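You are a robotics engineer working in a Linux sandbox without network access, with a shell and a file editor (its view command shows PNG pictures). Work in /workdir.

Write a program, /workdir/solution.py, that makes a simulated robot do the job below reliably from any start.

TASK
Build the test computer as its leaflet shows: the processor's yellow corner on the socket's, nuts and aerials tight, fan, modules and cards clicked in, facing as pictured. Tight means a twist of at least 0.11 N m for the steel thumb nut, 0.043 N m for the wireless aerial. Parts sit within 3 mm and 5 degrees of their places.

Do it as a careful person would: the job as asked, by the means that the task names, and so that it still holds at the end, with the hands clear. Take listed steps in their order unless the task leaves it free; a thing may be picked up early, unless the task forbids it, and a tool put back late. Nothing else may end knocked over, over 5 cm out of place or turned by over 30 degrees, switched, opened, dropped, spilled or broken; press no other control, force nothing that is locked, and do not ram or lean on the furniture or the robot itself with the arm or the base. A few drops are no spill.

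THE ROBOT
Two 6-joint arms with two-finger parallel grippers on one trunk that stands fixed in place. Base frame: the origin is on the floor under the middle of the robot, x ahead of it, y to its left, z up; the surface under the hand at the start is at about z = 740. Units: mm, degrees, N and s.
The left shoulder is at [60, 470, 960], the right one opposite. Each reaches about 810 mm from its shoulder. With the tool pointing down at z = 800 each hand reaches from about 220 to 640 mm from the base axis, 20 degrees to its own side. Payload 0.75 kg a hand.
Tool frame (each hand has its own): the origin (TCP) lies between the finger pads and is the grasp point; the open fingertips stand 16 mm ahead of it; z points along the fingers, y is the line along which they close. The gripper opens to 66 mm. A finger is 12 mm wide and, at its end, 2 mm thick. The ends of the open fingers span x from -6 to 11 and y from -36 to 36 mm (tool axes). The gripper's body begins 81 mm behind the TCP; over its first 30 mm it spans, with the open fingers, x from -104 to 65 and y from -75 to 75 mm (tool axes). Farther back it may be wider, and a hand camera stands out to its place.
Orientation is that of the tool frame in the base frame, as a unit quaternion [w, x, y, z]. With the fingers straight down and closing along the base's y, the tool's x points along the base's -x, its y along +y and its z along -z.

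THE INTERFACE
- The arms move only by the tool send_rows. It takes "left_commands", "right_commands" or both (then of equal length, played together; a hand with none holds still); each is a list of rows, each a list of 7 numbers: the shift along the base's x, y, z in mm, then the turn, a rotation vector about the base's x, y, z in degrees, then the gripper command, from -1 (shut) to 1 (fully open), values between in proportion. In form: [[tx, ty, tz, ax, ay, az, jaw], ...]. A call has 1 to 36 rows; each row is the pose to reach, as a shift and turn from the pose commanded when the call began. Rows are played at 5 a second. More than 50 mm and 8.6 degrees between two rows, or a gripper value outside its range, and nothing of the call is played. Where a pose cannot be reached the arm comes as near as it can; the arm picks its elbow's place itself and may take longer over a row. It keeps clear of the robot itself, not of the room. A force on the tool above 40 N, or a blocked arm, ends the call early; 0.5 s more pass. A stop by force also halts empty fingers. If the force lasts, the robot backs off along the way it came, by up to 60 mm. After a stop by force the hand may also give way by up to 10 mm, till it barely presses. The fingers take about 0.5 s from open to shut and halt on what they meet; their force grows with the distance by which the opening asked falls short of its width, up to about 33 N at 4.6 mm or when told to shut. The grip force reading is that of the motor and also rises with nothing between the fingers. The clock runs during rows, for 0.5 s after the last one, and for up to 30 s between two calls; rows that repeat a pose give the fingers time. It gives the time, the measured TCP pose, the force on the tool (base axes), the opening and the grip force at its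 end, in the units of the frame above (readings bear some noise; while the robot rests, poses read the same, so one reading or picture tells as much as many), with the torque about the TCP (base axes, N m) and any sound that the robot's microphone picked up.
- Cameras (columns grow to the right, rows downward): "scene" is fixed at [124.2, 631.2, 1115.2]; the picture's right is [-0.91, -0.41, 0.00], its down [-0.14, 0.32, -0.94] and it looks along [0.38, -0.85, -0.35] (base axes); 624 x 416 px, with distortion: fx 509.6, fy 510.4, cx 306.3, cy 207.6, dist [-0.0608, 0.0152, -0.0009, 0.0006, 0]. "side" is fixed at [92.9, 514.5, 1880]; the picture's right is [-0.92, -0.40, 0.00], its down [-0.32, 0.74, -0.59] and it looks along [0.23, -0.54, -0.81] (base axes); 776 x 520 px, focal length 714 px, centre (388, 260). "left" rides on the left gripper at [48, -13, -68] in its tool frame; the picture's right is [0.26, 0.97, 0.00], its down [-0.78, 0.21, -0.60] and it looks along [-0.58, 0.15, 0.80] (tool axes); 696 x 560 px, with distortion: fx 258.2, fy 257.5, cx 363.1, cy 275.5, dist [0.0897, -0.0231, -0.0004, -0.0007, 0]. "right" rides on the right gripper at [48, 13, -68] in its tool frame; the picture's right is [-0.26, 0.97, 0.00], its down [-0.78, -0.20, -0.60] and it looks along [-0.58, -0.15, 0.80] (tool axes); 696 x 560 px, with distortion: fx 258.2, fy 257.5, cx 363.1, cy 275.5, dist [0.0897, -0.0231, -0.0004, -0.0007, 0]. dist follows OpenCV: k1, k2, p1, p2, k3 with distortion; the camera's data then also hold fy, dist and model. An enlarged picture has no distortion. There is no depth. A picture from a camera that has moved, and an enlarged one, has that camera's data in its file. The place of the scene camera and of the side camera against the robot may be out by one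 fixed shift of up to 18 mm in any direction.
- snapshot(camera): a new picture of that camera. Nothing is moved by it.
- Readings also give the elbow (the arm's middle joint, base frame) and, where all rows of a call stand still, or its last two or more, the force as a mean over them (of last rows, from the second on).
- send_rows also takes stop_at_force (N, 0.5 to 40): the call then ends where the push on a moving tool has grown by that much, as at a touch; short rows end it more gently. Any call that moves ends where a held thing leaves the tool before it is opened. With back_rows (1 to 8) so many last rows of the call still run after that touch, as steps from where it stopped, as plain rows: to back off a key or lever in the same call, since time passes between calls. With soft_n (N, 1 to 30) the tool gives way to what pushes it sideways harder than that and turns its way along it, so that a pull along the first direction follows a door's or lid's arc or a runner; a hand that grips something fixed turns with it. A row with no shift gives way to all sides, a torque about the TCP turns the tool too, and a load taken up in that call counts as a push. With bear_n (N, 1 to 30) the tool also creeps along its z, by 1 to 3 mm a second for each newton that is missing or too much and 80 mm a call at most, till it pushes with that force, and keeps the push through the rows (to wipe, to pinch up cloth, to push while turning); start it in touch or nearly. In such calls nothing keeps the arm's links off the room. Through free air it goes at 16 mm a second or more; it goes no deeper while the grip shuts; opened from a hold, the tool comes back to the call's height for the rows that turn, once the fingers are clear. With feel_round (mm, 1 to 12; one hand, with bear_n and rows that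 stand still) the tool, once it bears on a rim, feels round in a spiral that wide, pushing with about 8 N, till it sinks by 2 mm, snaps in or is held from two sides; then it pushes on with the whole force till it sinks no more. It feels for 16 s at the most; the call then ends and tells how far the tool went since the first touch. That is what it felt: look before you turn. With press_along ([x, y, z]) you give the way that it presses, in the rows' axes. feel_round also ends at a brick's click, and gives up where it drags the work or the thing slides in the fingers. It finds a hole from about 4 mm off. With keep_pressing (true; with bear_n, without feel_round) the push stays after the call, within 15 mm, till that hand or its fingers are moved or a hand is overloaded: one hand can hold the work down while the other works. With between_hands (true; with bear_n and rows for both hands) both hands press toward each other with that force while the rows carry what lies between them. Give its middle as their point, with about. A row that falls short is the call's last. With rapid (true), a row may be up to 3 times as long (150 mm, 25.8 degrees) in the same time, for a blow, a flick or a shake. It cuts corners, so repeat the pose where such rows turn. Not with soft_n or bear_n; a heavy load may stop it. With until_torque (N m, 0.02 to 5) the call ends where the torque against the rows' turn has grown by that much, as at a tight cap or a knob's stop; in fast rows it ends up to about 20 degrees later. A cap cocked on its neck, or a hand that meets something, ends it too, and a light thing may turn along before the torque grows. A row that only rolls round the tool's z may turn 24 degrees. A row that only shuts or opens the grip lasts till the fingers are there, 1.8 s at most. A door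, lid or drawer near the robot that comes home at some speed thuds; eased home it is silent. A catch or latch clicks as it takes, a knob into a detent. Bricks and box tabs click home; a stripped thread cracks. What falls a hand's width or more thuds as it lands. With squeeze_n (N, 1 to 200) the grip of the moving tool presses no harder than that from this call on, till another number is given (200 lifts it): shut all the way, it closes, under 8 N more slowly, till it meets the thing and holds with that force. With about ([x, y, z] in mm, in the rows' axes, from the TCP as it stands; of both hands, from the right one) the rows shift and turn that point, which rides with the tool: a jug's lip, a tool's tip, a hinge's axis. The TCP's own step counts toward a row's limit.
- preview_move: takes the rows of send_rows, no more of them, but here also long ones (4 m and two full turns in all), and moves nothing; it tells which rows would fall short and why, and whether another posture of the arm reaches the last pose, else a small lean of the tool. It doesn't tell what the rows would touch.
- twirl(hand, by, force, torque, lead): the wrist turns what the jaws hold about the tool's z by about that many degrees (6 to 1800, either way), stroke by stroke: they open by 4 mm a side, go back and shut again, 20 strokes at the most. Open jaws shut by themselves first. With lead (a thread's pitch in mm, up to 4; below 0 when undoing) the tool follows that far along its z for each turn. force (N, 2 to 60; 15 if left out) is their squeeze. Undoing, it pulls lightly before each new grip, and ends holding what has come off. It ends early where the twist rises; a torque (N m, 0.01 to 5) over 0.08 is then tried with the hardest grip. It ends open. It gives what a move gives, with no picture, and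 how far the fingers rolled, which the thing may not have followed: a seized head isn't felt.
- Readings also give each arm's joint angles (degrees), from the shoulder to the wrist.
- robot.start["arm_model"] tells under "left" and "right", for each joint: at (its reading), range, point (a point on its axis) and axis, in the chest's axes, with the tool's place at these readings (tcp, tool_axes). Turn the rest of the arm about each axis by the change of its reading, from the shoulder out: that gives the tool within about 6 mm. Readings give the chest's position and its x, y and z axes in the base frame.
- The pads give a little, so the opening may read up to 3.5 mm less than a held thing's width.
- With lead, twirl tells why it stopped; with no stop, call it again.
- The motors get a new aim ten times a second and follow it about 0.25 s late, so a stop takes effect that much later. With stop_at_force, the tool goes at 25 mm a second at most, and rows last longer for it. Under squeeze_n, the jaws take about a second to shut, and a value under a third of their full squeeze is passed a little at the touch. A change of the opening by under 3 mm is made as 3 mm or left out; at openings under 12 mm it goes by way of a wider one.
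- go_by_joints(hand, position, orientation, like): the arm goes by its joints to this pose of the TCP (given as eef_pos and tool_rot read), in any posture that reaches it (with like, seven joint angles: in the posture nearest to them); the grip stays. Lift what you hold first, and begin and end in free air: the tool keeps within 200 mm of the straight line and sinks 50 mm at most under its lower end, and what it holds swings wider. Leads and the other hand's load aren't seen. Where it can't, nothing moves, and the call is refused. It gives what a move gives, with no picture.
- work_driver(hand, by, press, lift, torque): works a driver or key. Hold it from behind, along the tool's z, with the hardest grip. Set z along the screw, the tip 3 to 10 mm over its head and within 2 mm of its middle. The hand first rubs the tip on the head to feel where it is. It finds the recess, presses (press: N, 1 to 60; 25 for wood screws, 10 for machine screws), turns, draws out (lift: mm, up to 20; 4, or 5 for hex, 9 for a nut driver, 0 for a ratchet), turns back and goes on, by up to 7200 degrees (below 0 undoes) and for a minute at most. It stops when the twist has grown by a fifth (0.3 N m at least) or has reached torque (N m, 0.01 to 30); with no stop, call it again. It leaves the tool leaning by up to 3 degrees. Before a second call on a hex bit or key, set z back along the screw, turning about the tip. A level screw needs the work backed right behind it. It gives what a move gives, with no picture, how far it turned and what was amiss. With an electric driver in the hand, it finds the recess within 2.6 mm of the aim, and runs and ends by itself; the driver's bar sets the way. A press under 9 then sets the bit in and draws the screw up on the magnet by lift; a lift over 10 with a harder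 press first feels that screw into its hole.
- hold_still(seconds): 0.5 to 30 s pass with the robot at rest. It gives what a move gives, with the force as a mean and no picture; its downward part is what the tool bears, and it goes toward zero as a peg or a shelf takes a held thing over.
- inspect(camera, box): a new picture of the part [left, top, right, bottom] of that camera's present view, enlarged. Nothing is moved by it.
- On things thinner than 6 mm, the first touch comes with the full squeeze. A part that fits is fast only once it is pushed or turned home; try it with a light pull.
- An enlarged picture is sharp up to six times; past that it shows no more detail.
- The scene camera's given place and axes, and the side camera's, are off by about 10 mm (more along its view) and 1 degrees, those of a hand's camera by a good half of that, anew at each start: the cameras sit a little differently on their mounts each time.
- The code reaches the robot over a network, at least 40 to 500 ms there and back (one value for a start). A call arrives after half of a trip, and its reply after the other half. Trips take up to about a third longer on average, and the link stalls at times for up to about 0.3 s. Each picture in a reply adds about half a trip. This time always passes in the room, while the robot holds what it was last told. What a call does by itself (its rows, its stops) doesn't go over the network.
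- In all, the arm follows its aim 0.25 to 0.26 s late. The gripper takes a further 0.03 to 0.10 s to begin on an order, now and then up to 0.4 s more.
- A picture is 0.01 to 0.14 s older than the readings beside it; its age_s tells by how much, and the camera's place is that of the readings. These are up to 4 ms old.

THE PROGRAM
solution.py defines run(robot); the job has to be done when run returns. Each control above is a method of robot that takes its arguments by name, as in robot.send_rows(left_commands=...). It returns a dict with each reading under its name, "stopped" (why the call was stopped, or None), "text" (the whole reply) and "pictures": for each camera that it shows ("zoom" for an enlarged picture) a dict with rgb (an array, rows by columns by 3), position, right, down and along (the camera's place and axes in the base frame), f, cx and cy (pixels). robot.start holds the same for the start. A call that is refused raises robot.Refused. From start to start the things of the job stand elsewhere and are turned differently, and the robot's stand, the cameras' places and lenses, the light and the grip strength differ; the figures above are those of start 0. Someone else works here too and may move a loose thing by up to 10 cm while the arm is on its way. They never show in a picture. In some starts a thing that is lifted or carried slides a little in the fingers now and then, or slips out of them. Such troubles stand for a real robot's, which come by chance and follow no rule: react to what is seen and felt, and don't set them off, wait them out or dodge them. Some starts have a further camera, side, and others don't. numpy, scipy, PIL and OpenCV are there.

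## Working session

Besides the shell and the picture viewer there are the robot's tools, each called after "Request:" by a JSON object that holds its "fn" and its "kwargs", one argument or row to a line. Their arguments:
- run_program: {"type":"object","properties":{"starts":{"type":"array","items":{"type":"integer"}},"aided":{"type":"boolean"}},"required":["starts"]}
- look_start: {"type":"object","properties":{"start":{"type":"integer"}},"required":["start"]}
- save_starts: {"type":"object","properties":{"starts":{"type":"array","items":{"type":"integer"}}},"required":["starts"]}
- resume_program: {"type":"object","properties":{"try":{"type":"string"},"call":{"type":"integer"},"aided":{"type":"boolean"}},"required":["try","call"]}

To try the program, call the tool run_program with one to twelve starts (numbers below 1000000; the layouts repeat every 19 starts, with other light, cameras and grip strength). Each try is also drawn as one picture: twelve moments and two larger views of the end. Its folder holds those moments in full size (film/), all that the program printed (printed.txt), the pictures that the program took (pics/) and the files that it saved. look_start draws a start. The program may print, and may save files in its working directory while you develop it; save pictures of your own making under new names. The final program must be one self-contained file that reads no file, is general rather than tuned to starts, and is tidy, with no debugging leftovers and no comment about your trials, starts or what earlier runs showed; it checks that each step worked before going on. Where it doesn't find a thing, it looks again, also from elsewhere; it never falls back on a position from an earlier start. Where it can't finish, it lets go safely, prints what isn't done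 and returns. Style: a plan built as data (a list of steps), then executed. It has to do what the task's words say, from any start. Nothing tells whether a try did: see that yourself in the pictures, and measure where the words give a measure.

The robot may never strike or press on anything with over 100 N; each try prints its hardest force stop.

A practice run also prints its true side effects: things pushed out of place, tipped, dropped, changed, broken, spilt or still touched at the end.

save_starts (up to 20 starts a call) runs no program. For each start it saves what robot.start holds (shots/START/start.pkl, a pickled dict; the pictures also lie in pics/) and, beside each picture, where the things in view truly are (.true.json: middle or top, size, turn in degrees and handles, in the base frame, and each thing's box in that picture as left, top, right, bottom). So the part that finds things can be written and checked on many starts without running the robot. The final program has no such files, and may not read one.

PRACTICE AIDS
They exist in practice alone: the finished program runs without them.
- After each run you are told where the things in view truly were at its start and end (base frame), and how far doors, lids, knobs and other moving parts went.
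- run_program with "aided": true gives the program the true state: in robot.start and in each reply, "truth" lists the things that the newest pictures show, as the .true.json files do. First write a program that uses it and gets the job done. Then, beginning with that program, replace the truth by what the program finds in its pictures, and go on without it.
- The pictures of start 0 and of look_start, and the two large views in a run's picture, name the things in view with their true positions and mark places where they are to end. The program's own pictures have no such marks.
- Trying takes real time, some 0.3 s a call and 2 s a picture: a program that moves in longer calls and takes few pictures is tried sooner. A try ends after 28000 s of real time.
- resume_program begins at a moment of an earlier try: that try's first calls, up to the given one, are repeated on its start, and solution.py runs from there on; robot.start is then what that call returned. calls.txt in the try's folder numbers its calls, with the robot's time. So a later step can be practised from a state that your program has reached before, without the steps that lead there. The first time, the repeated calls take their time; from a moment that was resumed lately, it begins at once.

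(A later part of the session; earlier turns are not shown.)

```bash
cd /workdir && cp -r src bak_src_11 && cat src/d_fit.py src/e_board.py src/f_parts.py src/g_hand.py src/h_sight.py
```

```text
from c_view import *


def trust(shift, angle):
    """Information matrix of a pose that is known to so many millimetres and degrees."""
    return np.diag(1 / np.r_[np.broadcast_to(shift, 3), np.broadcast_to(angle, 3)] ** 2.0)


def scatter_about(place, shift, angle):
    """Covariance, at the origin, of a pose that is known to so many millimetres and degrees at a place."""
    return about(place) @ np.linalg.inv(trust(shift, angle)) @ about(place).T


def fit(shape, frame, views, spreads=(3, 2, 1.2, 0.7, 0.4), prior=None, others=()):
    """Moves a shape till its edges lie on those in the views; gives the pose and how well the edges support it.

    Each view may see the shape shifted by about its doubt, and by a hundredth of the distance along its line of sight.
    """
    aim, belief = prior or (frame, trust(30, 30))
    rays = [0.01 * (frame[:3, 3] - view.camera[:3, 3]) for view in views]
    belief = block_diag(belief, *[np.linalg.inv(view.doubt ** 2 * np.eye(3) + np.outer(ray, ray))
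                                  for view, ray in zip(views, rays)])
    support, slips = 0.0, np.zeros((len(views), 3))
    for spread in spreads:
        found = [Edges(view, shape, shifted(frame, slip), 2.5 * spread, others) for view, slip in zip(views, slips)]
        for _ in range(3 if any(edges.count for edges in found) else 0):
            information, pull, worths = belief.copy(), belief @ np.r_[offset(frame, aim), -slips.ravel()], []
            for index, edges in enumerate(found):
                if edges.count:
                    way, worth, slopes = edges.match(shifted(frame, slips[index]), spread)
                    noise = max(0.5, 0.35 * spread * edges.scale)
                    weight = edges.weights * worth / (noise ** 2 + way ** 2) * 0.3
                    slopes = np.c_[slopes, np.kron(np.eye(len(views))[index], slopes[:, :3])]
                    information += slopes.T @ (slopes * weight[:, None])
                    pull += slopes.T @ (weight * way)
                    worths.append(worth * edges.rarity)
            step = np.linalg.solve(information, pull)
            frame, slips = nudged(frame, step[:6]), slips + step[6:].reshape(-1, 3)
            support = np.concatenate(worths).mean()
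    return frame, support
from d_fit import *


# ---------------------------------------------------------------- the bench
# The world's frame lies on the table under the middle of the mainboard; the ports are on its +y side.

TABLE, FRONT = 740.0, -206.0
MAT, PCB, SLOT_TOP = 12.0, 29.6, 37.6

# The small bright components on the circuit board, which serve as landmarks.
SPECKS = np.insert(np.reshape([
    -101.64, 25.17, -98.48, 115.53, -94.19, -82.96, -91.88, -24.22, -87.18, 9.39, -91.22, 14.86, -86.90, 79.13,
    -83.72, 126.30, -73.98, -91.84, -75.67, -31.06, -68.14, -28.62, -71.37, 6.35, -68.37, 33.45, -80.78, 41.53,
    -75.36, 56.29, -73.65, 77.71, -68.08, 77.83, -80.99, 94.33, -76.67, 99.41, -73.62, 105.32, -74.21, 111.12,
    -52.72, -89.55, -52.69, -84.84, -59.97, -13.40, -64.58, 101.26, -67.14, 118.95, -55.72, 120.30, -65.06, 126.94,
    -41.39, -96.46, -42.30, -90.64, -46.25, -46.23, -42.89, -41.02, -37.49, -21.76, -37.83, -13.56, -38.76, -6.00,
    -38.76, 39.66, -38.81, 43.87, -42.68, 75.19, -43.61, 105.02, -23.75, -95.27, -35.98, -85.65, -24.43, -82.57,
    -23.86, -77.52, -34.50, -71.98, -36.36, -35.04, -25.76, -2.94, -33.58, 33.49, -30.61, 57.77, -27.40, 95.48,
    -32.61, 112.31, -33.44, 128.15, -11.45, -73.36, -11.95, -57.48, -21.97, -53.63, -8.65, -49.16, -16.44, -42.90,
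    -14.93, -6.15, -9.01, -5.86, -9.09, 0.34, -12.91, 2.76, -13.00, 9.19, -7.87, 10.49, -9.07, 24.51, -20.83, 25.99,
    -8.55, 47.42, -15.66, 49.86, -11.71, 54.84, -10.93, 63.28, -20.42, 82.61, -6.53, -75.87, -0.39, -72.18,
    3.32, -16.20, -2.50, 37.51, 6.43, 63.70, -1.84, 93.08, -1.97, 119.81, 13.72, -92.16, 19.07, -90.73, 14.82, -66.61,
    10.15, -61.85, 17.40, -47.86, 16.66, 2.22, 34.64, -93.51, 28.35, -93.02, 29.55, -88.26, 31.12, -78.98,
    35.33, -67.66, 28.57, -19.84, 35.05, 68.84, 42.20, -97.31, 38.46, -92.55, 40.55, -65.39, 46.65, -56.07,
    41.22, 70.74, 59.88, -55.89, 62.66, -41.38, 58.62, -20.40, 64.83, 68.81, 59.96, 73.15, 73.78, -64.73,
    76.36, -54.76, 77.90, -14.09, 79.98, -1.46, 71.40, 25.21, 73.42, 32.18, 81.12, 50.46, 69.18, 56.20, 76.87, 91.63,
    89.77, -64.56, 88.28, -57.92, 94.31, -50.74, 89.21, -42.54, 83.04, -8.17, 96.37, -7.26, 89.68, -2.78,
    94.39, 22.68, 86.50, 57.95, 96.59, 63.84, 99.88, -52.84, 104.42, -19.80, 97.47, 51.27, 105.30, 52.90,
    102.39, 83.23, 97.46, 88.19, 101.84, 92.72], (-1, 2)), 2, PCB, axis=1)

SLOTS = {"right memory": (35.9, -31, 132.8, 8.2), "left memory": (35.9, 105, 132.8, 8.2),
         "orange": (-4, -83, 29.2, 8.6), "yellow": (67.9, -83, 56.6, 8.6),
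         "graphics": (-58, 50, 8.4, 91.6), "sound": (-100, 75, 8.6, 29.2)}
SOCKET = (36, 37)
STUDS = [(-24, 37), (96, 37)]
POSTS = [(-84.7, -127), (84.7, -127)]
STUD_TOP, POST_SEAT, POST_TOP = 55.4, 42.4, 50.2

MAINBOARD = Shape(
    [box(0, 0, 240, 290, MAT, 18), box(0, 15.2, 225.5, 244.2, PCB - 1.6, PCB), box(*SOCKET, 47.9, 47.9, PCB, 33.6),
     box(-69.1, -53.3, 34, 35, PCB, 38.6), box(36, 79.7, 66, 5.5, PCB, 36.3), box(36, -6.2, 68, 7.8, PCB, 35.2)]
    + [box(*slot, PCB, SLOT_TOP) for slot in SLOTS.values()]
    + [box(x, 129.7, 16, 14, PCB, 43.3) for x in (-19.6, 14.3, 50.4, 85.3)]
    + [solid for stud in STUDS for solid in (rod(*stud, 8.9, PCB, 38.9), rod(*stud, 5, 38.9, STUD_TOP))]
    + [solid for post in POSTS for solid in (rod(*post, 12.5, 18, POST_SEAT), rod(*post, 5.9, POST_SEAT, POST_TOP))], spacing=5)

# The tray under the mainboard, with the holders for the cards and the processor's pedestal.
HOLDERS = [(55, -185, 137.5, 12), (55, -230, 137.5, 12), (10, -295, 34, 12), (85, -295, 59, 12), (-65, -252, 12, 97),
           (-125, -252, 12, 34)]
TRAY = Shape([box(-15, 0, 300, 690, -MAT, MAT), box(-120, 200, 28, 28, MAT, 22)]
             + [box(*holder, MAT, 21) for holder in HOLDERS], spacing=12)
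DECK = Shape([box(-30, 0, 420, 1280, 770, 835)] + [rod(60, y, diameter, 835, top) for y in (-470, 470)
                                                   for diameter, top in ((210, 860), (140, 1000))], spacing=60)
FLOOR = Shape([box(FRONT - 200, 0, 400, 1600, -1, 0)], spacing=25)
from e_board import *


# ---------------------------------------------------------------- the parts
# A part's frame lies at the middle of its underside, with z up as it is built in and x along its length.

TAB = 6.0
UP, FLAT = [(0, 0, 1)], [(0, 1, 0), (0, -1, 0)]
FLIPS = [turn(axis) for axis in np.vstack([np.zeros(3), 180 * np.eye(3)])]
QUARTERS = [rz(angle) for angle in (0, 90, 180, 270)]


class Kind:
    """A kind of part: its shape and main colour, which axes may point up at rest, and the turns that look alike."""

    def __init__(self, name, shape, colour, rests, twins, holders=()):
        self.name, self.shape, self.colour, self.rests = name, shape, colour, rests
        self.round = bool(shape.solids[0, 6])
        size = shape.high - shape.low
        self.stands = [up for up in rests if self.round or np.abs(up) @ size < 1.6 * size.min()][:2]
        middle = pose(shape.middle if self.round else shape.solids[0, :3])
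        self.twins = [middle @ pose(rotation=twin) @ inverse(middle) for twin in twins]
        self.holders = [pose((x, y, 21 - TAB), rz(0 if length > width else -90)) for x, y, length, width in holders]


def card(length, thickness, height, tab, colour, marks=(), **options):
    solids = [box(0, 0, length, thickness, TAB, height, colour), box(0, 0, tab, 1.6, 0, TAB, "gold")]
    return Shape(solids, marks, **options)


CORNERS = np.array(list(itertools.product((-1, 1), repeat=2)))
PROCESSOR = Kind("processor", Shape(
    [box(0, 0, 36, 36, 2, 6, "white"), box(0, 0, 40, 40, 0, 2, "green")],
    [patch(2, 6, [(-17.3, 17.3), (-5.3, 17.3), (-17.3, 5.3)], "yellow")]), "white", UP, QUARTERS)
SINK = Kind("heat sink", Shape(
    [box(0, 0, 54, 54, 0, 23.2, "copper"), box(0, 0, 139.6, 17.2, 0.9, 3.2, "steel")]
    + [rod(x, y, 3.8, 23.2, 29.6, "dark") for x, y in 20 * CORNERS],
    [patch(2, 3.2, ring(x, 0, 6.55)) for x in (-60, 60)], spacing=3), "copper", UP + FLAT, QUARTERS[:2])
NUT = Kind("thumb nut", Shape(
    [rod(0, 0, 15.5, 3.85, 23.7, "steel"), rod(0, 0, 10.7, 0, 3.85, "steel")],
    [patch(2, 23.7, ring(0, 0, 5.7), "dark"), patch(2, 0, ring(0, 0, 6.9), side=-1)], spacing=1.5), "steel", UP + FLAT, FLIPS[:2])
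FAN = Kind("fan", Shape(
    [box(0, 0, 52, 52, 0, 15, "white")],
    [patch(2, 15, ring(0, 0, 46.8), "dark")] + [patch(2, 15, ring(x, y, 4.7)) for x, y in 20 * CORNERS]),
    "dark", UP, FLIPS[:1])
MEMORY = Kind("memory stick", card(
    133, 7, 36, 126, "red", [patch(1, 3.5 * side, [(-26.4, 35.4), (-18.5, 24), (18.5, 24), (26.4, 35.4)], side=side)
                             for side in (-1, 1)], spacing=3, rounding=0.6), "red", UP + FLAT, FLIPS[:2], HOLDERS[:2])
YELLOW = Kind("yellow module", card(54, 14, 40, 49.5, "yellow", spacing=2, rounding=1.2),
              "yellow", UP + FLAT, FLIPS[:2], HOLDERS[3:4])
ORANGE = Kind("orange module", card(28, 9, 46, 22.6, "orange", spacing=2, rounding=1.3),
              "orange", UP + FLAT, FLIPS[:2], HOLDERS[2:3])
GRAPHICS = Kind("graphics card", card(
    150, 18, 64, 85, "dark", [patch(1, -9, ring(x, 35, 48.2), side=-1) for x in (-33, 33)]
    + [patch(2, 64, oblong(0, 0, 105, 6.4), "lime")], spacing=3.5, rounding=0.4), "dark", UP + FLAT, FLIPS, HOLDERS[4:5])
SOUND = Kind("sound card", card(
    70, 9, 50, 22.6, "blue", [patch(2, 50, ring(x, -1, 6.1), colour) for x, colour in ((-15, "lime"), (0, None), (15, "white"))],
    rounding=0.5), "blue", UP + FLAT, FLIPS, HOLDERS[5:])
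AERIAL = Kind("aerial", Shape(
    [rod(0, 0, 9.4, 40, 98, "dark", 11.4), rod(0, 0, 14, 0, 24, "dark"), rod(0, 0, 14, 24, 27), rod(0, 0, 14, 27, 34.4, "dark"),
     rod(0, 0, 11.4, 34.4, 40, "dark", 14), rod(0, 0, 6, 98, 102, "dark", 9.4)], spacing=2.5), "dark", UP + FLAT, FLIPS[:2])
KINDS = [YELLOW, MEMORY, MEMORY, SOUND, SINK, ORANGE, GRAPHICS, FAN, PROCESSOR, AERIAL, AERIAL, NUT, NUT]
from f_parts import *


# ---------------------------------------------------------------- the gripper

OPEN, TIP, PAD_X = 66.0, 16.0, 3.0

# Cuts through a finger: z, then its span in x and, from the inside of its tip, in y.
FINGER = np.array([(16, -1.4, 8.4, 0, 2), (0, -7, 11.3, 1.6, 9.3), (-25, -16, 16.4, 4.2, 20.3), (-33, -19, 29, 5, 24),
                   (-46, -24, 33, 6.2, 25), (-58, -28, 32, 7, 25), (-80, -26, 27, 8, 28)], float)
FINGER_EDGES = np.array([(-1.5, -0.1, 15.8, -23.9, 6.15, -46.1), (8.35, 2.3, 15.6, 16.5, 20.2, -25.05),
                         (2.48, 1.7, -0.5, -14.72, 6.48, -48.06), (1.5, 1.83, 0.7, 6.24, 4.23, -23.4),
                         (8.9, 0.48, 13.2, 15.6, 4.46, -22.35)]).reshape(-1, 2, 3)


def finger_cut(z):
    return [np.interp(-z, -FINGER[:, 0], FINGER[:, column]) for column in range(1, 5)]


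def finger_balls():
    """Balls (middle and radius) that fill one finger."""
    balls, z = [], TIP - 1.2
    while z > -80:
        left, right, inner, outer = finger_cut(z)
        radius = (outer - inner) / 2
        count = int(np.ceil((right - left - 2 * radius) / (1.5 * radius))) + 1
        balls += [(x, inner + radius, z, 1.05 * radius) for x in np.linspace(left + radius, right - radius, count)]
        z -= 1.5 * radius
    return np.array(balls)


FINGER_BALLS = finger_balls()
BODY_BALLS = np.array([(x, y, -101, 27) for x in (-16, 11) for y in (-53, -18, 18, 53)]
                      + [(x, y, -116, 29) for x in (-58, -94) for y in (-6, 6)]
                      + [(0, 0, z, 37) for z in (-140, -172, -204)] + [(38, 0, -105, 17)], float)


def hand_balls(sign, gap):
    """Balls that fill a gripper, in its tool frame."""
    finger = FINGER_BALLS + [0, gap / 2, 0, 0]
    return np.vstack([finger, finger * [1, -1, 1, 1], BODY_BALLS, [(56, 13 * sign, -86, 22)]])


def coarse_hand(gap):
    """A few balls that hold a gripper."""
    finger = ((3.5, 1, 12, 6), (2, 5, 2, 9), (1, 9, -13, 13), (4, 14, -34, 22), (3, 16, -60, 28))
    return np.array([(x, side * (y + gap / 2), z, radius) for x, y, z, radius in finger for side in (-1, 1)]
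                    + [(-2, -38, -101, 42), (-2, 38, -101, 42), (-76, 0, -116, 46), (52, 0, -92, 36), (0, 0, -170, 50)])


class Fingers:
    """The straight edges of the open fingers, to be fitted like a shape."""
    spacing = 2

    def __init__(self, gap):
        lines = np.vstack([(FINGER_EDGES + [0, gap / 2, 0]) * [1, side, 1] for side in (-1, 1)])
        counts = (norm(lines[:, 1] - lines[:, 0], axis=1) / self.spacing).astype(int)
        self.points = np.vstack([np.linspace(*line, count) for line, count in zip(lines, counts)])
        self.along = np.repeat(unit(lines[:, 1] - lines[:, 0]), counts, 0)

    def outline(self, eye):
        return self.points, self.along, np.ones(len(self.points), bool)


def mask_fingers(view, tool, gap, margin=0.7, depth=np.inf):
    """Marks the pixels that the fingers of a gripper cover, as far as they are nearer than a depth."""
    to_camera = inverse(view.camera) @ tool
    share = np.linspace(0, 1, 7)[:, None, None]
    for side in (-1, 1):
        cuts = np.array([[(x, side * (y + gap / 2), z + margin) for x in (left - margin, right + margin)
                          for y in (inner - margin, outer + margin)] for z, left, right, inner, outer in FINGER])
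        for one, other in zip(cuts, cuts[1:]):
            corners = one + share * (other - one)
            local = carry(to_camera, (corners + share[:, None] * (corners[:, [2, 3, 0, 1]] - corners)).reshape(-1, 3))
            local = local[(local[:, 2] > 3) & (norm(local, axis=1) < depth)]
            if len(local) > 2:
                cv2.fillConvexPoly(view.free, cv2.convexHull(view.pixels(local).astype(np.int32)), 0)
from g_hand import *


# ---------------------------------------------------------------- finding the fingers and the mainboard

def eye_in_tool(pictures, nominal, gap):
    """The pose of a hand's camera in its tool frame, from where its pictures show the fingers."""
    views, fingers = [View(picture, nominal) for picture in pictures], Fingers(gap)
    steps = np.arange(-16.5, 17, 1.5)
    shifts = np.stack(np.meshgrid(steps, steps, steps), -1).reshape(-1, 3)
    points, along = fingers.points[::2], fingers.along[::2]
    strokes = np.mean([view.strokes(4) for view in views], 0)
    pixels = views[0].project(points + shifts[:, None])
    scores = stroke_scores(strokes, pixels, views[0].project(points + along) - views[0].project(points))
    seen = ((pixels > 0) & (pixels < views[0].size)).all(-1)
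    fits = [fit(fingers, pose(shifts[index]), views, (1.2, 0.7, 0.4, 0.2, 0.15), (np.eye(4), trust(7, 0.5)))
            for index in np.argsort(-(scores * seen).sum(1) / (seen.sum(1) + 10))[:3]]
    frame, support = max(fits, key=lambda found: found[1])
    return inverse(frame) @ nominal, support


def green_patch(view, level):
    """Middle and turn of the largest green patch at about a level, or None."""
    corner = view.camera[:2, 3] - 500
    x, y = np.meshgrid(corner[0] + np.arange(0, 1000, 4), corner[1] + np.arange(0, 1000, 4))
    pixels = view.project(np.stack([x, y, np.full_like(x, level)], -1))
    red, green, blue = sample(view.smooth, pixels).transpose(2, 0, 1)
    mask = (green > 1.08 * red + 3) & (green > 1.04 * blue + 2) & view.shows(pixels)
    mask = cv2.morphologyEx(mask.astype(np.uint8), cv2.MORPH_CLOSE, np.ones((7, 7)))
    outlines = cv2.findContours(cv2.morphologyEx(mask, cv2.MORPH_OPEN, np.ones((5, 5))), cv2.RETR_EXTERNAL,
                                cv2.CHAIN_APPROX_SIMPLE)[0]
    largest = max(outlines, key=cv2.contourArea, default=None)
    if largest is None or cv2.contourArea(largest) < 500:
        return None
    (u, v), _, angle = cv2.minAreaRect(largest)
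    return corner + [4 * u, 4 * v], (angle + 45) % 90 - 45


def specks_in_sight(cameras):
    """How many specks lie near enough, and ahead of the fingers, for one or many poses of a hand's camera."""
    rays = SPECKS - cameras[..., None, :3, 3]
    x, y, z = np.moveaxis(rays @ cameras[..., :3, :3], -1, 0)
    return ((np.abs(x) < 1.1 * z) & (np.abs(y + 0.35 * z) < 0.65 * z) & ((rays ** 2).sum(-1) < -520 * rays[..., 2])).sum(-1)


def specks_in(view, margin):
    """Where a view shows small bright marks on the level of the circuit board."""
    density = 2.5
    x, y = np.meshgrid(np.arange(-118 - margin, 118 + margin, 1 / density),
                       np.arange(-112 - margin, 142 + margin, 1 / density))
    plane = np.stack([x, y, np.full_like(x, PCB)], -1)
    pixels = view.project(plane).astype(np.float32)
    red = cv2.remap(view.smooth[..., 0], pixels, None, cv2.INTER_LINEAR)
    bump = cv2.GaussianBlur(red, (0, 0), 1.3) - cv2.GaussianBlur(red, (0, 0), 3.2)
    rows, columns = np.nonzero(((bump == cv2.dilate(bump, np.ones((9, 9)))) & (bump > 3.5))[8:-8, 8:-8])
    ray = plane[rows + 8, columns + 8] - view.camera[:3, 3]
    sharp = (ray ** 2).sum(1) < 2.2 * view.focal[0] * np.abs(ray[:, 2])
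    sharp &= view.shows(pixels[rows + 8, columns + 8], 5)
    rows, columns = rows[sharp], columns[sharp]
    window = np.lib.stride_tricks.sliding_window_view(red, (17, 17))[rows, columns]
    down, right = np.mgrid[-8:9, -8:9]
    radius = np.hypot(down, right)
    border = window[:, (radius > 6.5) & (radius < 8.3)]
    ground = np.median(border, 1)
    height = window[:, 8, 8] - ground
    alone = (np.percentile(np.abs(border - ground[:, None]), 88, axis=1) < 0.27 * height) & (height > 10)
    mass = np.maximum(window - (ground + 0.35 * height)[:, None, None], 0)[alone] * (radius < 6)
    shift = np.stack([(mass * right).sum((1, 2)), (mass * down).sum((1, 2)), np.zeros(len(mass))], 1)
    return plane[rows + 8, columns + 8][alone] + shift / mass.sum((1, 2))[:, None] / density


def settle_on_specks(view, pixels, frame, belief, gates):
    """Fits the board's frame to the specks that lie within each gate in turn."""
    for gate in gates:
        expected, slopes = view.slopes(frame, SPECKS)
        scale = view.focal[0] / norm(carry(frame, SPECKS) - view.camera[:3, 3], axis=1)
        gap, nearest = cKDTree(pixels).query(expected)
        pairs = np.nonzero(gap < np.maximum(gate * scale, 0.9))[0]
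        miss = pixels[nearest[pairs]] - expected[pairs]
        weight = np.repeat(1 / (np.maximum(0.2, 0.2 * gate * scale[pairs]) ** 2 + 0.5 * (miss ** 2).sum(1)), 2)
        slopes = slopes[pairs].reshape(-1, 6)
        information = belief + slopes.T @ (slopes * weight[:, None])
        pull = belief @ offset(frame, np.eye(4)) + slopes.T @ (weight * miss.ravel())
        frame = nudged(frame, np.linalg.solve(information, pull))
    return frame, len(pairs), information


def board_by_specks(views, shift, angle, tries):
    """Where the board seems to lie in some views from one place, the first the widest, if that is out by about so much.

    Gives its pose, how many specks agree with that, and its information matrix.
    """
    view, pixels = views[0], np.zeros((0, 2))
    for other in views[::-1]:
        more = view.project(specks_in(other, min(2.5 * shift + 3, 120)))
        pixels = np.vstack([pixels, more[cdist(more, pixels).min(1, initial=9) > 2]])
    eye, random, best = view.camera[:3, 3], np.random.default_rng(0), (None, 0, None)
    belief = np.linalg.inv(scatter_about(eye, shift, angle) + np.diag([9, 9, 0, 0, 0, 0.5]))
    rays = view.rays(pixels)
    for attempt in range(tries):
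        wobble = random.normal(size=4) * min(1, attempt / 15)
        swing = turn(wobble[:3] * angle)
        tipped = rays @ swing.T
        lifted = eye + [0, 0, wobble[3] * min(shift, 12)]
        spots = (lifted + tipped * ((PCB - lifted[2]) / np.minimum(tipped[:, 2:], -0.05)))[:, :2]
        votes = (SPECKS[:, None, :2] - spots).reshape(-1, 2)
        votes = votes[norm(votes, axis=1) < 3 * shift + 4 * angle + 2]
        if len(votes) < 6:
            continue
        slide = votes[cKDTree(votes).query_ball_point(votes, 1.8, return_length=True).argmax()]
        camera = pose(lifted + np.r_[slide, 0], swing @ view.camera[:3, :3])
        result = settle_on_specks(view, pixels, view.camera @ inverse(camera), belief, (2.5, 2.5, 2, 1.5, 1, 0.6, 0.4))
        best = max(best, result, key=lambda found: found[1])
        if best[1] >= max(9, min(0.6 * len(pixels), 22)):
            break
    return best
```

```bash
cd /workdir && cat src/i_search.py src/j_arm.py
```

```text
from h_sight import *


# ---------------------------------------------------------------- finding the parts

# Log of red and of blue over green, log brightness against the mat, and log roughness: means, then spreads.
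BACKDROP = np.array([(-0.31, 0.20, 0.0, -3.9, 0.05, 0.04, 0.22, 0.5), (-0.38, 0.25, -0.45, -3.5, 0.09, 0.06, 0.3, 0.6),
                     (0.15, -0.25, -0.06, -3.9, 0.06, 0.05, 0.2, 0.4), (0.19, -0.30, -0.5, -3.4, 0.07, 0.08, 0.3, 0.5)])
MATERIALS = {"copper": (0.43, -0.37, -0.6, -1.9, 0.16, 0.15, 0.55, 0.8),
             "dark": (-0.03, 0.03, -0.85, -2.9, 0.1, 0.09, 0.42, 0.75),
             "steel": (0, -0.02, 0.05, -2.3, 0.11, 0.1, 0.45, 0.6),
             "white": (0, 0, 0.5, -2.9, 0.07, 0.06, 0.3, 0.85),
             "red": (1.04, -0.05, -1.1, -2.7, 0.38, 0.17, 0.45, 0.7),
             "orange": (0.46, -0.58, 0, -3.1, 0.12, 0.22, 0.3, 0.65),
             "yellow": (0.08, -1.23, 0.4, -3.1, 0.07, 0.33, 0.35, 0.85),
             "blue": (-0.6, 0.53, -0.5, -3.2, 0.22, 0.08, 0.35, 0.6),
             "lime": (-0.58, -0.55, 0.5, -2.6, 0.13, 0.22, 0.3, 0.6),
             "gold": (0.04, -0.5, -0.2, -2.0, 0.07, 0.2, 0.35, 0.5),
             "green": (-0.55, -0.11, -0.6, -2.9, 0.16, 0.12, 0.4, 0.8)}
NAMES = list(MATERIALS)


def mat_colour(views):
    x, y = np.meshgrid(np.arange(-150, 125, 12), np.r_[-335:-150:12, 160:340:12])
    points, colours = np.c_[x.ravel(), y.ravel(), np.full(x.size, MAT)], []
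    for view in views:
        pixels = view.project(points)
        colours.append(sample(view.smooth, pixels)[view.shows(pixels) & (norm(points - view.camera[:3, 3], axis=1) < 400)])
    return np.median(np.vstack(colours), 0)


def likeness(view):
    """For every second pixel and each material, how likely the pixel shows it; below zero where nothing is seen."""
    if view.materials is None:
        shade = np.log(view.smooth[::2, ::2] + 8) - np.log(view.mat + 8)
        raw = np.log(view.rgb[..., 1] + np.float32(8))
        rough = cv2.GaussianBlur(np.abs(raw - cv2.GaussianBlur(raw, (0, 0), 1.2)), (0, 0), 1.5)[::2, ::2]
        traits = np.dstack([shade[..., 0] - shade[..., 1] - 0.29, shade[..., 2] - shade[..., 1] + 0.19, shade[..., 1],
                            np.log(rough + 0.01)]).astype(np.float32)
        chances = np.dstack([(1 + (((traits - row[:4]) / row[4:]) ** 2).sum(2) / 8) ** -6 / row[4:].prod()
                             for row in np.vstack([list(MATERIALS.values()), BACKDROP]).astype(np.float32)])
        own, rest = chances[..., :len(NAMES)], chances[..., len(NAMES):].sum(2, keepdims=True)
        view.materials = (own / (0.75 * own + 0.25 * own.sum(2, keepdims=True) + rest + 0.5)).astype(np.float16)
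        view.materials[view.free[::2, ::2] < 0.5] = -1
        view.materials[[0, -1]] = view.materials[:, [0, -1]] = -1
    return view.materials


def nearest_views(views, point, count):
    """The views that show a point best."""
    around = point + 12 * np.vstack([np.eye(3), -np.eye(3)])
    worth = [view.shows(view.project(around)).mean() ** 2 * view.focal[0] / norm(view.camera[:3, 3] - point)
             * (unit(view.camera[:3, 3] - point)[2] + 0.6) for view in views]
    return [views[index] for index in np.argsort(worth)[::-1][:count] if worth[index] > 0.3 * max(worth)]


class Search:
    """Looks for parts in some views of a stretch of the table, apart from the things that are known."""

    def __init__(self, views, known, veiled, low=(-215, -470), high=(260, 470)):
        self.views, self.known, self.strokes = views, list(known), {}
        self.veils = {view: (likeness(view)[..., 0] >= 0).astype(np.float32) for view in views}
        for shape, frame, share in veiled:
            self.veil(shape, frame, share)
        self.grid = np.stack(np.meshgrid(*[np.arange(a, b, 5.0) for a, b in zip(low, high)], [8, 20, 34, 52],
                                         indexing="ij"), -1)
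        self.cells = {view: self.cells_of(view, self.grid) for view in views}
        self.nearness = {view: (250 / norm(self.grid - view.camera[:3, 3], axis=-1).astype(np.float32)) ** 4 for view in views}

    def veil(self, shape, frame, share=0.0):
        """Lets the colours count only by a share where a thing shows, unless they are ruled out there."""
        for view, veil in self.veils.items():
            local = carry(inverse(view.camera) @ frame, shape.skin)
            local = local[local[:, 2] > 0.35 * norm(local, axis=1)]
            if len(local) > 2:
                hull = cv2.convexHull((view.pixels(local) / 2).astype(np.int32))
                veil[(cv2.fillConvexPoly(np.zeros(veil.shape, np.uint8), hull, 1) > 0) & (veil > 0)] = share

    def take(self, shape, frame):
        self.known.append((shape, frame))
        self.veil(shape, frame)

    def cells_of(self, view, points):
        height, width = self.veils[view].shape
        columns, rows = np.moveaxis((view.project(points) / 2 + 0.5).astype(np.int32), -1, 0)
        return np.clip(rows, 0, height - 1) * width + np.clip(columns, 0, width - 1)

    def materials(self, view, cells, which):
        """How likely some cells of a view show some materials, and which of the cells count."""
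        share = self.veils[view].ravel()[cells]
        return likeness(view).reshape(-1, len(NAMES))[cells, which] * share, share > 0

    def colour_score(self, shape, frames, views, count):
        """How well the colours in the views suit a shape at each of many poses, from 0 to 1."""
        some = np.nonzero(shape.colours != "")[0]
        some = some[pick_some(count, len(some))]
        which = [NAMES.index(colour) for colour in shape.colours[some]]
        turned = np.swapaxes(frames[:, :3, :3], 1, 2)
        points, normals = shape.points[some] @ turned + frames[:, None, :3, 3], shape.normals[some] @ turned
        total, weights = 0, np.full(len(frames), 1e-9)
        for view in views:
            values, seen = self.materials(view, self.cells_of(view, points), which)
            weight = np.maximum((unit(view.camera[:3, 3] - points) * normals).sum(2), 0) * np.where(seen, 1, 0.25)
            total, weights = total + (weight * np.where(seen, values, 0.15)).sum(1), weights + weight.sum(1)
        return total / weights

    def edge_score(self, shape, frames, views, count):
        """How well the edges in the views suit a shape at each of many poses, from 0 to 1."""
        lines = np.vstack([shape.edges] + [line for line, _ in shape.flanks] * 2)
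        radii = np.concatenate([np.zeros(len(shape.edges))] + [side * radii for side in (-1, 1) for _, radii in shape.flanks])
        some = pick_some(count, len(lines))
        points, along, one, other = lines[some].transpose(1, 0, 2)[:, None] @ np.swapaxes(frames[:, :3, :3], 1, 2)
        total, weights = 0, np.full(len(frames), 1e-9)
        for view in views:
            if view not in self.strokes:
                scale = view.focal[0] / norm(view.camera[:3, 3] - frames[0, :3, 3])
                self.strokes[view] = view.strokes(int(np.clip(scale, 2, 5))).astype(np.float16)
            ray = view.camera[:3, 3] - points - frames[:, None, :3, 3]
            spots = points + frames[:, None, :3, 3] + radii[some, None] * unit(np.cross(along, ray))
            pixels = view.project(spots)
            weight = (np.maximum((one * ray).sum(2), (other * ray).sum(2)) > 0) | (radii[some] != 0)
            values = stroke_scores(self.strokes[view], pixels, view.project(spots + along) - pixels)
            total = total + (weight * np.where(view.shows(pixels), values, 0.2)).sum(1)
            weights = weights + weight.sum(1)
        return total / weights

    def spill(self, kind, frame):
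        """How much of a part's colour shows just outside of its outline at a pose."""
        values = [[0.0]]
        for view in self.views:
            outside = np.ones(self.veils[view].shape, np.uint8)
            cv2.fillConvexPoly(outside, cv2.convexHull((view.project(carry(frame, kind.shape.skin)) / 2).astype(np.int32)), 0)
            away = cv2.distanceTransform(outside, cv2.DIST_L2, 3) * 2 * norm(view.camera[:3, 3] - frame[:3, 3]) / view.focal[0]
            values.append(likeness(view)[(away > 0.8) & (away < 3.5), NAMES.index(kind.colour)])
        return np.maximum(np.concatenate(values), 0).mean()

    def rest_score(self, shape, frames):
        """Near 1 for poses in which a shape neither floats nor stands in the table or in known things."""
        points = carry_balls(frames, shape.feet)[..., :3]
        gap = points[..., 2].copy()
        for other, frame in self.known:
            local = carry(inverse(frame), points)
            near = ((local > other.low - 10) & (local < other.high + 10)).all(-1)
            gap[near] = np.minimum(gap[near], depth_in(other.solids, local[near]))
        return 1 / (1 + np.maximum(np.abs(gap.min(1)) - 1.2, 0) / 9)

    def score(self, shape, frames, views, count=70):
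        sharp = [view.sharpest(carry(frames[0], shape.middle)) for view in views]
        return (self.colour_score(shape, frames, views, count) * (0.1 + self.edge_score(shape, frames, sharp, count))
                * self.rest_score(shape, frames))

    def spots(self, kind, count):
        """The places where a kind's colour shows most."""
        votes, weights = 0, 0.3
        for view in self.views:
            values, seen = self.materials(view, self.cells[view], NAMES.index(kind.colour))
            votes, weights = votes + seen * self.nearness[view] * values, weights + seen * self.nearness[view]
        votes = cv2.GaussianBlur((votes / weights).astype(np.float32), (0, 0), 0.7 if kind.round else 1.3)
        spots, least = [], 0.3 * votes.max()
        while len(spots) < count and votes.max() > least:
            spots.append(self.grid[np.unravel_index(votes.argmax(), votes.shape)])
            votes[norm(self.grid[..., :2] - spots[-1][:2], axis=-1) < 18 + 0.15 * kind.shape.radius] = 0
        return spots

    def improve(self, shape, frame, views, spread, rounds):
        """Draws poses about one, again and again about the best of them; gives the last score and pose."""
        back, random = pose(-shape.middle), np.random.default_rng(0)
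        frame, spread = frame @ inverse(back), np.array(spread, float)
        for _ in range(rounds):
            steps = random.normal(size=(70, 6)) * spread
            tried = np.tile(frame, (len(steps), 1, 1))
            tried[:, :3, 3] += steps[:, :3]
            tried[:, :3, :3] = Rotation.from_rotvec(steps[:, 3:], degrees=True).as_matrix() @ frame[:3, :3]
            worth = self.score(shape, tried @ back, views)
            best = steps[np.argsort(-worth)[:8]]
            frame, spread = nudged(frame, best.mean(0)), 0.4 * spread + 0.6 * best.std(0)
        return self.score(shape, (frame @ back)[None], views, 400)[0], frame @ back

    def guesses(self, kind, spot):
        """For each way that a part may rest, the pose about a spot that suits the colours best, with its score."""
        shape, views = kind.shape, nearest_views(self.views, spot, 4)
        for up in kind.rests if views else []:
            on_end = up in UP and kind.round
            turns = [rz(yaw) @ turn(90 * np.cross(up, UP[0])) for yaw in ([0] if on_end else range(0, 360, 12))]
            height, reach = np.abs(up) @ (shape.high - shape.middle), 2 if on_end else 0.2 * shape.radius
            levels = (PCB + 1, SLOT_TOP + 2, 19) if (np.abs(spot[:2]) < (120, 145)).all() else (1, MAT + 1)
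            frames = np.array([pose((spot[0] + x, spot[1] + y, level + height), rotation) @ pose(-shape.middle)
                               for rotation in turns for level in levels for x, y in ((0, 0), *(reach * CORNERS))])
            scores = self.colour_score(shape, frames, views, 60)
            yield scores.max(), (frames[scores.argmax()], views, (reach, reach, 5, 0, 0, 8))

    def sights(self, shape, frame):
        """The views that show a shape at a pose best, their enlarged pictures, and the solids that may hide it."""
        views = nearest_views(self.views, carry(frame, shape.middle), 5)
        others = [(other.solids, place) for other, place in self.known
                  if norm(carry(place, other.middle) - frame[:3, 3]) < other.radius + shape.radius + 40]
        return views, [view.sharpest(carry(frame, shape.middle)) for view in views], others

    def mark_odds(self, kind, frame):
        """A factor that is the greater the better a part's marks and lesser colours show, and small if it is on its head."""
        (views, sharp, others), marks = self.sights(kind.shape, frame), kind.shape.only_marks(kind.colour)
        found = [Edges(view, marks, frame, 1.8, others) for view in sharp if len(marks.edges)]
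        odds = np.exp(sum(2 * (edges.match(frame, 0.7)[1] - 0.28).sum() / len(marks.edges) for edges in found if edges.count))
        return odds * (0.25 + self.colour_score(marks, frame[None], views, 300)[0]) * (0.25 if frame[2, 2] < -0.8 else 1)

    def weigh(self, kind, frame, spreads):
        """Fits a part's edges from a pose on; gives how sure the result is, and its pose."""
        shape, (views, sharp, others) = kind.shape, self.sights(kind.shape, frame)
        frame, support = fit(shape, frame, sharp, spreads, (frame, trust(4, 6)), others)
        colours = self.colour_score(shape, frame[None], views, 600)[0] * (1 if len(views) > 1 else 0.4)
        return support * colours ** 0.7 * self.rest_score(shape, frame[None])[0] ** 2, frame

    def tumbled(self, shape, frame, count):
        """The best of many poses near one that are turned in any way."""
        middle = carry(frame, shape.middle)
        frames = np.tile(pose(middle), (7000, 1, 1))
        frames[1:, :3, 3] += np.random.default_rng(0).normal(size=(len(frames) - 1, 3)) * 2.8
        frames[:, :3, :3] = Rotation.random(len(frames), random_state=1).as_matrix()
        frames = frames @ pose(-shape.middle)
        return list(frames[np.argsort(-self.score(shape, frames, nearest_views(self.views, middle, 3), 45))[:count]])

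    def settled(self, shape, frame):
        """Some poses near one, level or less tipped, and higher or lower, from which a fit may do better."""
        middle = carry(frame, shape.middle)
        axis = max(np.vstack([frame[:3, :3].T, -frame[:3, :3].T]), key=lambda axis: axis[2])
        tip = unit(np.cross(axis, UP[0])) * np.degrees(np.arccos(min(axis[2], 1)))
        views = nearest_views(self.views, middle, 3)
        starts = [pose(middle + [0, 0, rise], turn(share * tip) @ frame[:3, :3]) @ pose(-shape.middle)
                  for share, rise in ((1, -3), (1, 0), (1, 3), (0.5, 0))]
        return [self.improve(shape, start, views, (2, 2, 1, 0, 0, 3), 3)[1] for start in starts if views]

    def find(self, kind, hints=()):
        """How sure the likeliest pose of a part of some kind is, and that pose."""
        def best(found, count):
            return [one for _, one in sorted(found, key=lambda one: -one[0])[:count]]
        shape = kind.shape
        guesses = [guess for spot in self.spots(kind, 8) for guess in self.guesses(kind, spot)]
        level = [self.improve(shape, *guess, 5) for guess in best(guesses, 9)]
        level += [(1, hint) for hint in hints]
        leaning = [self.improve(shape, frame, nearest_views(self.views, carry(frame, shape.middle), 4),
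                                (5, 5, 4, 14, 14, 7), 7) for frame in best(level, 4)]
        fitted = [self.weigh(kind, frame, (2.5, 1.5, 1, 0.7)) for frame in best(level, 2) + best(leaning, 3)]
        fitted += [self.weigh(kind, frame, (1, 0.7)) for frame in [*kind.holders, *hints]]
        fitted += [self.weigh(kind, frame, (1.5, 1, 0.7)) for start in best(fitted, 1) for frame in self.settled(shape, start)]
        if shape.radius < 20:
            for _ in range(2):
                fitted += [self.weigh(kind, frame, (2, 1.2, 0.7)) for start in best(fitted, 1)
                           for frame in self.tumbled(shape, start, 14)]
        return max((self.weigh(kind, frame @ twin, (1.5, 1, 0.7, 0.5)) for frame in best(fitted, 1) for twin in kind.twins),
                   key=lambda found: found[0] * (kind.round or self.mark_odds(kind, found[1])), default=(0, None))
from i_search import *


# ---------------------------------------------------------------- the arms

OFFSET, HAND = 59.55, 199.74
LIMITS = np.array([(-120, 120), (-70, 68.5), (23, 158), (-165, 165), (14, 121), (-165, 165)], float)
STIFFNESS = np.radians([60, 290, 220, 10, 37, 10])     # N m per degree
CALIBRATION_SPREAD = np.r_[[60] * 3, 1, 1, 20, [2] * 6, [0.2] * 3, [0.7] * 3, [0.15] * 3]


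def chain(sign, joints):
    """The tool's pose in the robot's base frame, with a point on each joint's axis and those axes."""
    rotation, place = np.eye(3), np.array([60, -470 * sign, 960.0])
    points, axes = [], []
    for index, link in enumerate(((0, 0, 0), (OFFSET, 0, 300), (0, 0, 300), (0, 0, 0), (0, 0, 0), (0, 0, HAND))):
        axis = np.array((0, 1.0, 0) if index in (1, 2, 4) else (0, 0, sign))
        points.append(place)
        axes.append(rotation @ axis)
        rotation = rotation @ turn(axis * joints[index])
        place = place + rotation @ link
    return pose(place, rotation), np.array(points), np.array(axes)


def unchain(sign, frames):
    """Joint angles for one or many tool poses in the robot's base frame; not a number where out of reach."""
    wrist = frames[..., :3, 3] - HAND * frames[..., :3, 2] - [60, -470 * sign, 960]
    upper, span = np.hypot(OFFSET, 300), norm(wrist, axis=-1)
    span = np.where((span < upper + 300) & (span > 10), span, np.nan)
    swing, bend = np.arctan2(wrist[..., 1], wrist[..., 0]), np.arctan2(OFFSET, 300)
    shoulder = np.arccos(wrist[..., 2] / span) - np.arccos((upper ** 2 + span ** 2 - 9e4) / (2 * upper * span)) - bend
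    elbow = np.pi - np.arccos((upper ** 2 + 9e4 - span ** 2) / (600 * upper)) + bend
    cos, sin, pitch = np.cos(swing)[..., None], np.sin(swing)[..., None], (shoulder + elbow)[..., None]
    ahead, y = cos * frames[..., 0, :3] + sin * frames[..., 1, :3], cos * frames[..., 1, :3] - sin * frames[..., 0, :3]
    x = np.cos(pitch) * ahead - np.sin(pitch) * frames[..., 2, :3]
    z = np.sin(pitch) * ahead + np.cos(pitch) * frames[..., 2, :3]
    return np.degrees(np.stack([sign * swing, shoulder, elbow, sign * np.arctan2(y[..., 2], x[..., 2]),
                                np.arccos(np.clip(z[..., 2], -1, 1)), sign * np.arctan2(z[..., 1], -z[..., 0])], -1))


def torques(points, axes, place, force):
    """The joint torques (N m) that a force at a place makes."""
    return (np.cross(place - points, force) * axes).sum(1) / 1000


def weight_torques(sign, joints):
    """The torques that the arm's own weight makes."""
    tool, points, axes = chain(sign, joints)
    links = ((7.85, (points[1] + points[2]) / 2, 2), (8.83, (points[2] + points[3]) / 2, 3),
             (8.83, points[3] + 100 * tool[:3, 2], 6))
    return sum(torques(points, axes, place, (0, 0, -weight)) * (np.arange(6) < count) for weight, place, count in links)


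class Arm:
    """One arm: what it reads, what it was told, and how its readings relate to the world."""

    def __init__(self, side, reply):
        self.side, self.sign = side, 1 if side == "right" else -1
        s = self.sign
        self.mount = pose((48, 13 * s, -68), square(np.array(
            [(-0.2578 * s, 0.9662, 0), (-0.7749, -0.2066 * s, -0.5974), (-0.5772, -0.1542 * s, 0.8019)]).T))
        self.mount = nudged(self.mount, np.array([-0.4, -0.42 * s, 0.15, -0.01 * s, 0.045, -0.1 * s]))
        self.eye, self.mat = self.mount, None
        self.rough_base, self.errors, self.sightings = pose((0, 0, -TABLE)), np.zeros(21), []
        self.local = np.eye(4)      # what the last picture showed to be amiss just here
        self.held, self.in_hand, self.grip, self.width, self.jaw = None, None, None, 0.0, OPEN
        self.hold_failed = self.askew = False
        self.rest = np.array([5, -32, 118, 0, 85, 5.0])
        self.note(reply)
        self.start_afresh()

    def start_afresh(self):
        """Takes the pose that is read for the one that was asked."""
        self.aim, self.lean, self.trim = self.read, np.zeros(6), np.zeros(6)
        self.command = chain(self.sign, self.read + self.lag(self.read, self.lean))[0]

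    def note(self, reply):
        w, x, y, z = reply[self.side + "_tool_rot"]
        frame = pose(reply[self.side + "_eef_pos"], Rotation.from_quat([x, y, z, w]).as_matrix())
        self.read = unchain(self.sign, frame)
        self.gap = reply[self.side + "_finger_gap"]

    @property
    def base(self):
        return self.local @ nudged(self.rough_base, self.errors[:6])

    @property
    def shoulder(self):
        return carry(self.base, [60, -470 * self.sign, 960])

    def bend(self, read):
        """By how much the joints truly differ from their readings."""
        load = weight_torques(self.sign, read)
        return self.errors[6:12] + np.insert(self.errors[12:15], [0, 2, 3], 0) * load

    def tool_at(self, read):
        return self.base @ chain(self.sign, read + self.bend(read))[0] @ nudged(np.eye(4), self.errors[15:])

    @property
    def tool(self):
        return self.tool_at(self.read)

    def true_joints(self, frames):
        return unchain(self.sign, inverse(self.base) @ frames @ inverse(nudged(np.eye(4), self.errors[15:])))

    def margin(self, frames):
        """How many degrees the joints stay within their limits at one or many poses."""
        joints, errors = self.true_joints(frames), self.errors[6:12]
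        low, high = LIMITS[:, 0] + np.maximum(errors, 0), LIMITS[:, 1] + np.minimum(errors, 0)
        return np.nan_to_num(np.minimum(joints - low, high - joints).min(-1), nan=-99)

    def read_for(self, frame):
        joints = self.true_joints(frame)
        return joints - self.bend(joints - self.errors[6:12]) if np.isfinite(joints).all() else joints

    def lag(self, read, lean):
        """How far the command has to lead each joint, against its sag and its friction on the side it leans to."""
        load = weight_torques(self.sign, read)
        friction = np.array([0.13, 0.1 * abs(load[1]), 0.3, 0.04, 0.08, 0.04])
        return load * [0, -0.142, -0.105, -0.5, -0.37, 0] + lean * friction

    def correction(self, miss):
        """The change of the joints that makes up for a small miss, sparing those that have much friction."""
        tool, points, axes = chain(self.sign, self.read)
        slopes = np.c_[np.radians(np.cross(axes, tool[:3, 3] - points)), axes].T
        back = self.base[:3, :3].T
        weight = slopes.T @ trust(0.2, 0.4)
        return np.linalg.solve(weight @ slopes + np.diag(np.array([0.2, 0.4, 0.2, 1, 1, 1]) ** -2.0),
                               weight @ np.r_[back @ miss[:3], back @ miss[3:]])

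    def learn(self, read, apparent, information):
        """Fits the arm's errors to all sightings of the mainboard, given where it has just seemed to lie."""
        tool = inverse(apparent) @ self.tool_at(read)
        scatter = np.linalg.inv(information) + scatter_about(tool[:3, 3], 0.35, 0.06)
        self.sightings.append((read, tool, np.linalg.inv(scatter)))
        for _ in range(3 if len(self.sightings) < 4 else 1):
            belief = np.diag(CALIBRATION_SPREAD ** -2.0)
            pull = -belief @ self.errors
            for joints, seen, weight in self.sightings[:12] + self.sightings[12:][-30:]:
                slopes, miss = self._slopes(joints), offset(np.eye(4), self.tool_at(joints) @ inverse(seen))
                weight = weight / (1 + (len(self.sightings) > 3) * miss @ weight @ miss / 60)
                belief += slopes.T @ weight @ slopes
                pull -= slopes.T @ weight @ miss
            self.errors = self.errors + np.linalg.solve(belief, pull)

    def rebase(self, change):
        """Carries what is known of the arm over into a new frame of the world."""
        self.rough_base = nudged(change @ nudged(self.rough_base, self.errors[:6]), -self.errors[:6])
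        self.sightings = [(read, change @ tool, weight) for read, tool, weight in self.sightings]

    def _slopes(self, read):
        """How the tool moves, as a shift and turn about the world's origin, with each of the errors."""
        base, load = self.base, weight_torques(self.sign, read)
        tool, points, axes = chain(self.sign, read + self.bend(read))
        tool, axes = base @ tool, axes @ base[:3, :3].T

        def turning(places, about):
            return np.c_[np.radians(np.cross(places, about)), about]
        joints = turning(carry(base, points), axes)
        return np.vstack([np.eye(3, 6), turning(base[:3, 3], np.eye(3)), joints, (joints * load[:, None])[[1, 2, 4]],
                          np.c_[tool[:3, :3].T, np.zeros((3, 3))], turning(tool[:3, 3], tool[:3, :3].T)]).T

    def link_balls(self, read):
        """Balls along the upper arm and the forearm."""
        points = carry(self.base, chain(self.sign, read + self.errors[6:12])[1])
        return np.c_[np.vstack([np.linspace(points[1], points[2], 6), np.linspace(points[2], points[3], 7)[1:]]),
                     np.full(12, 45)]
```

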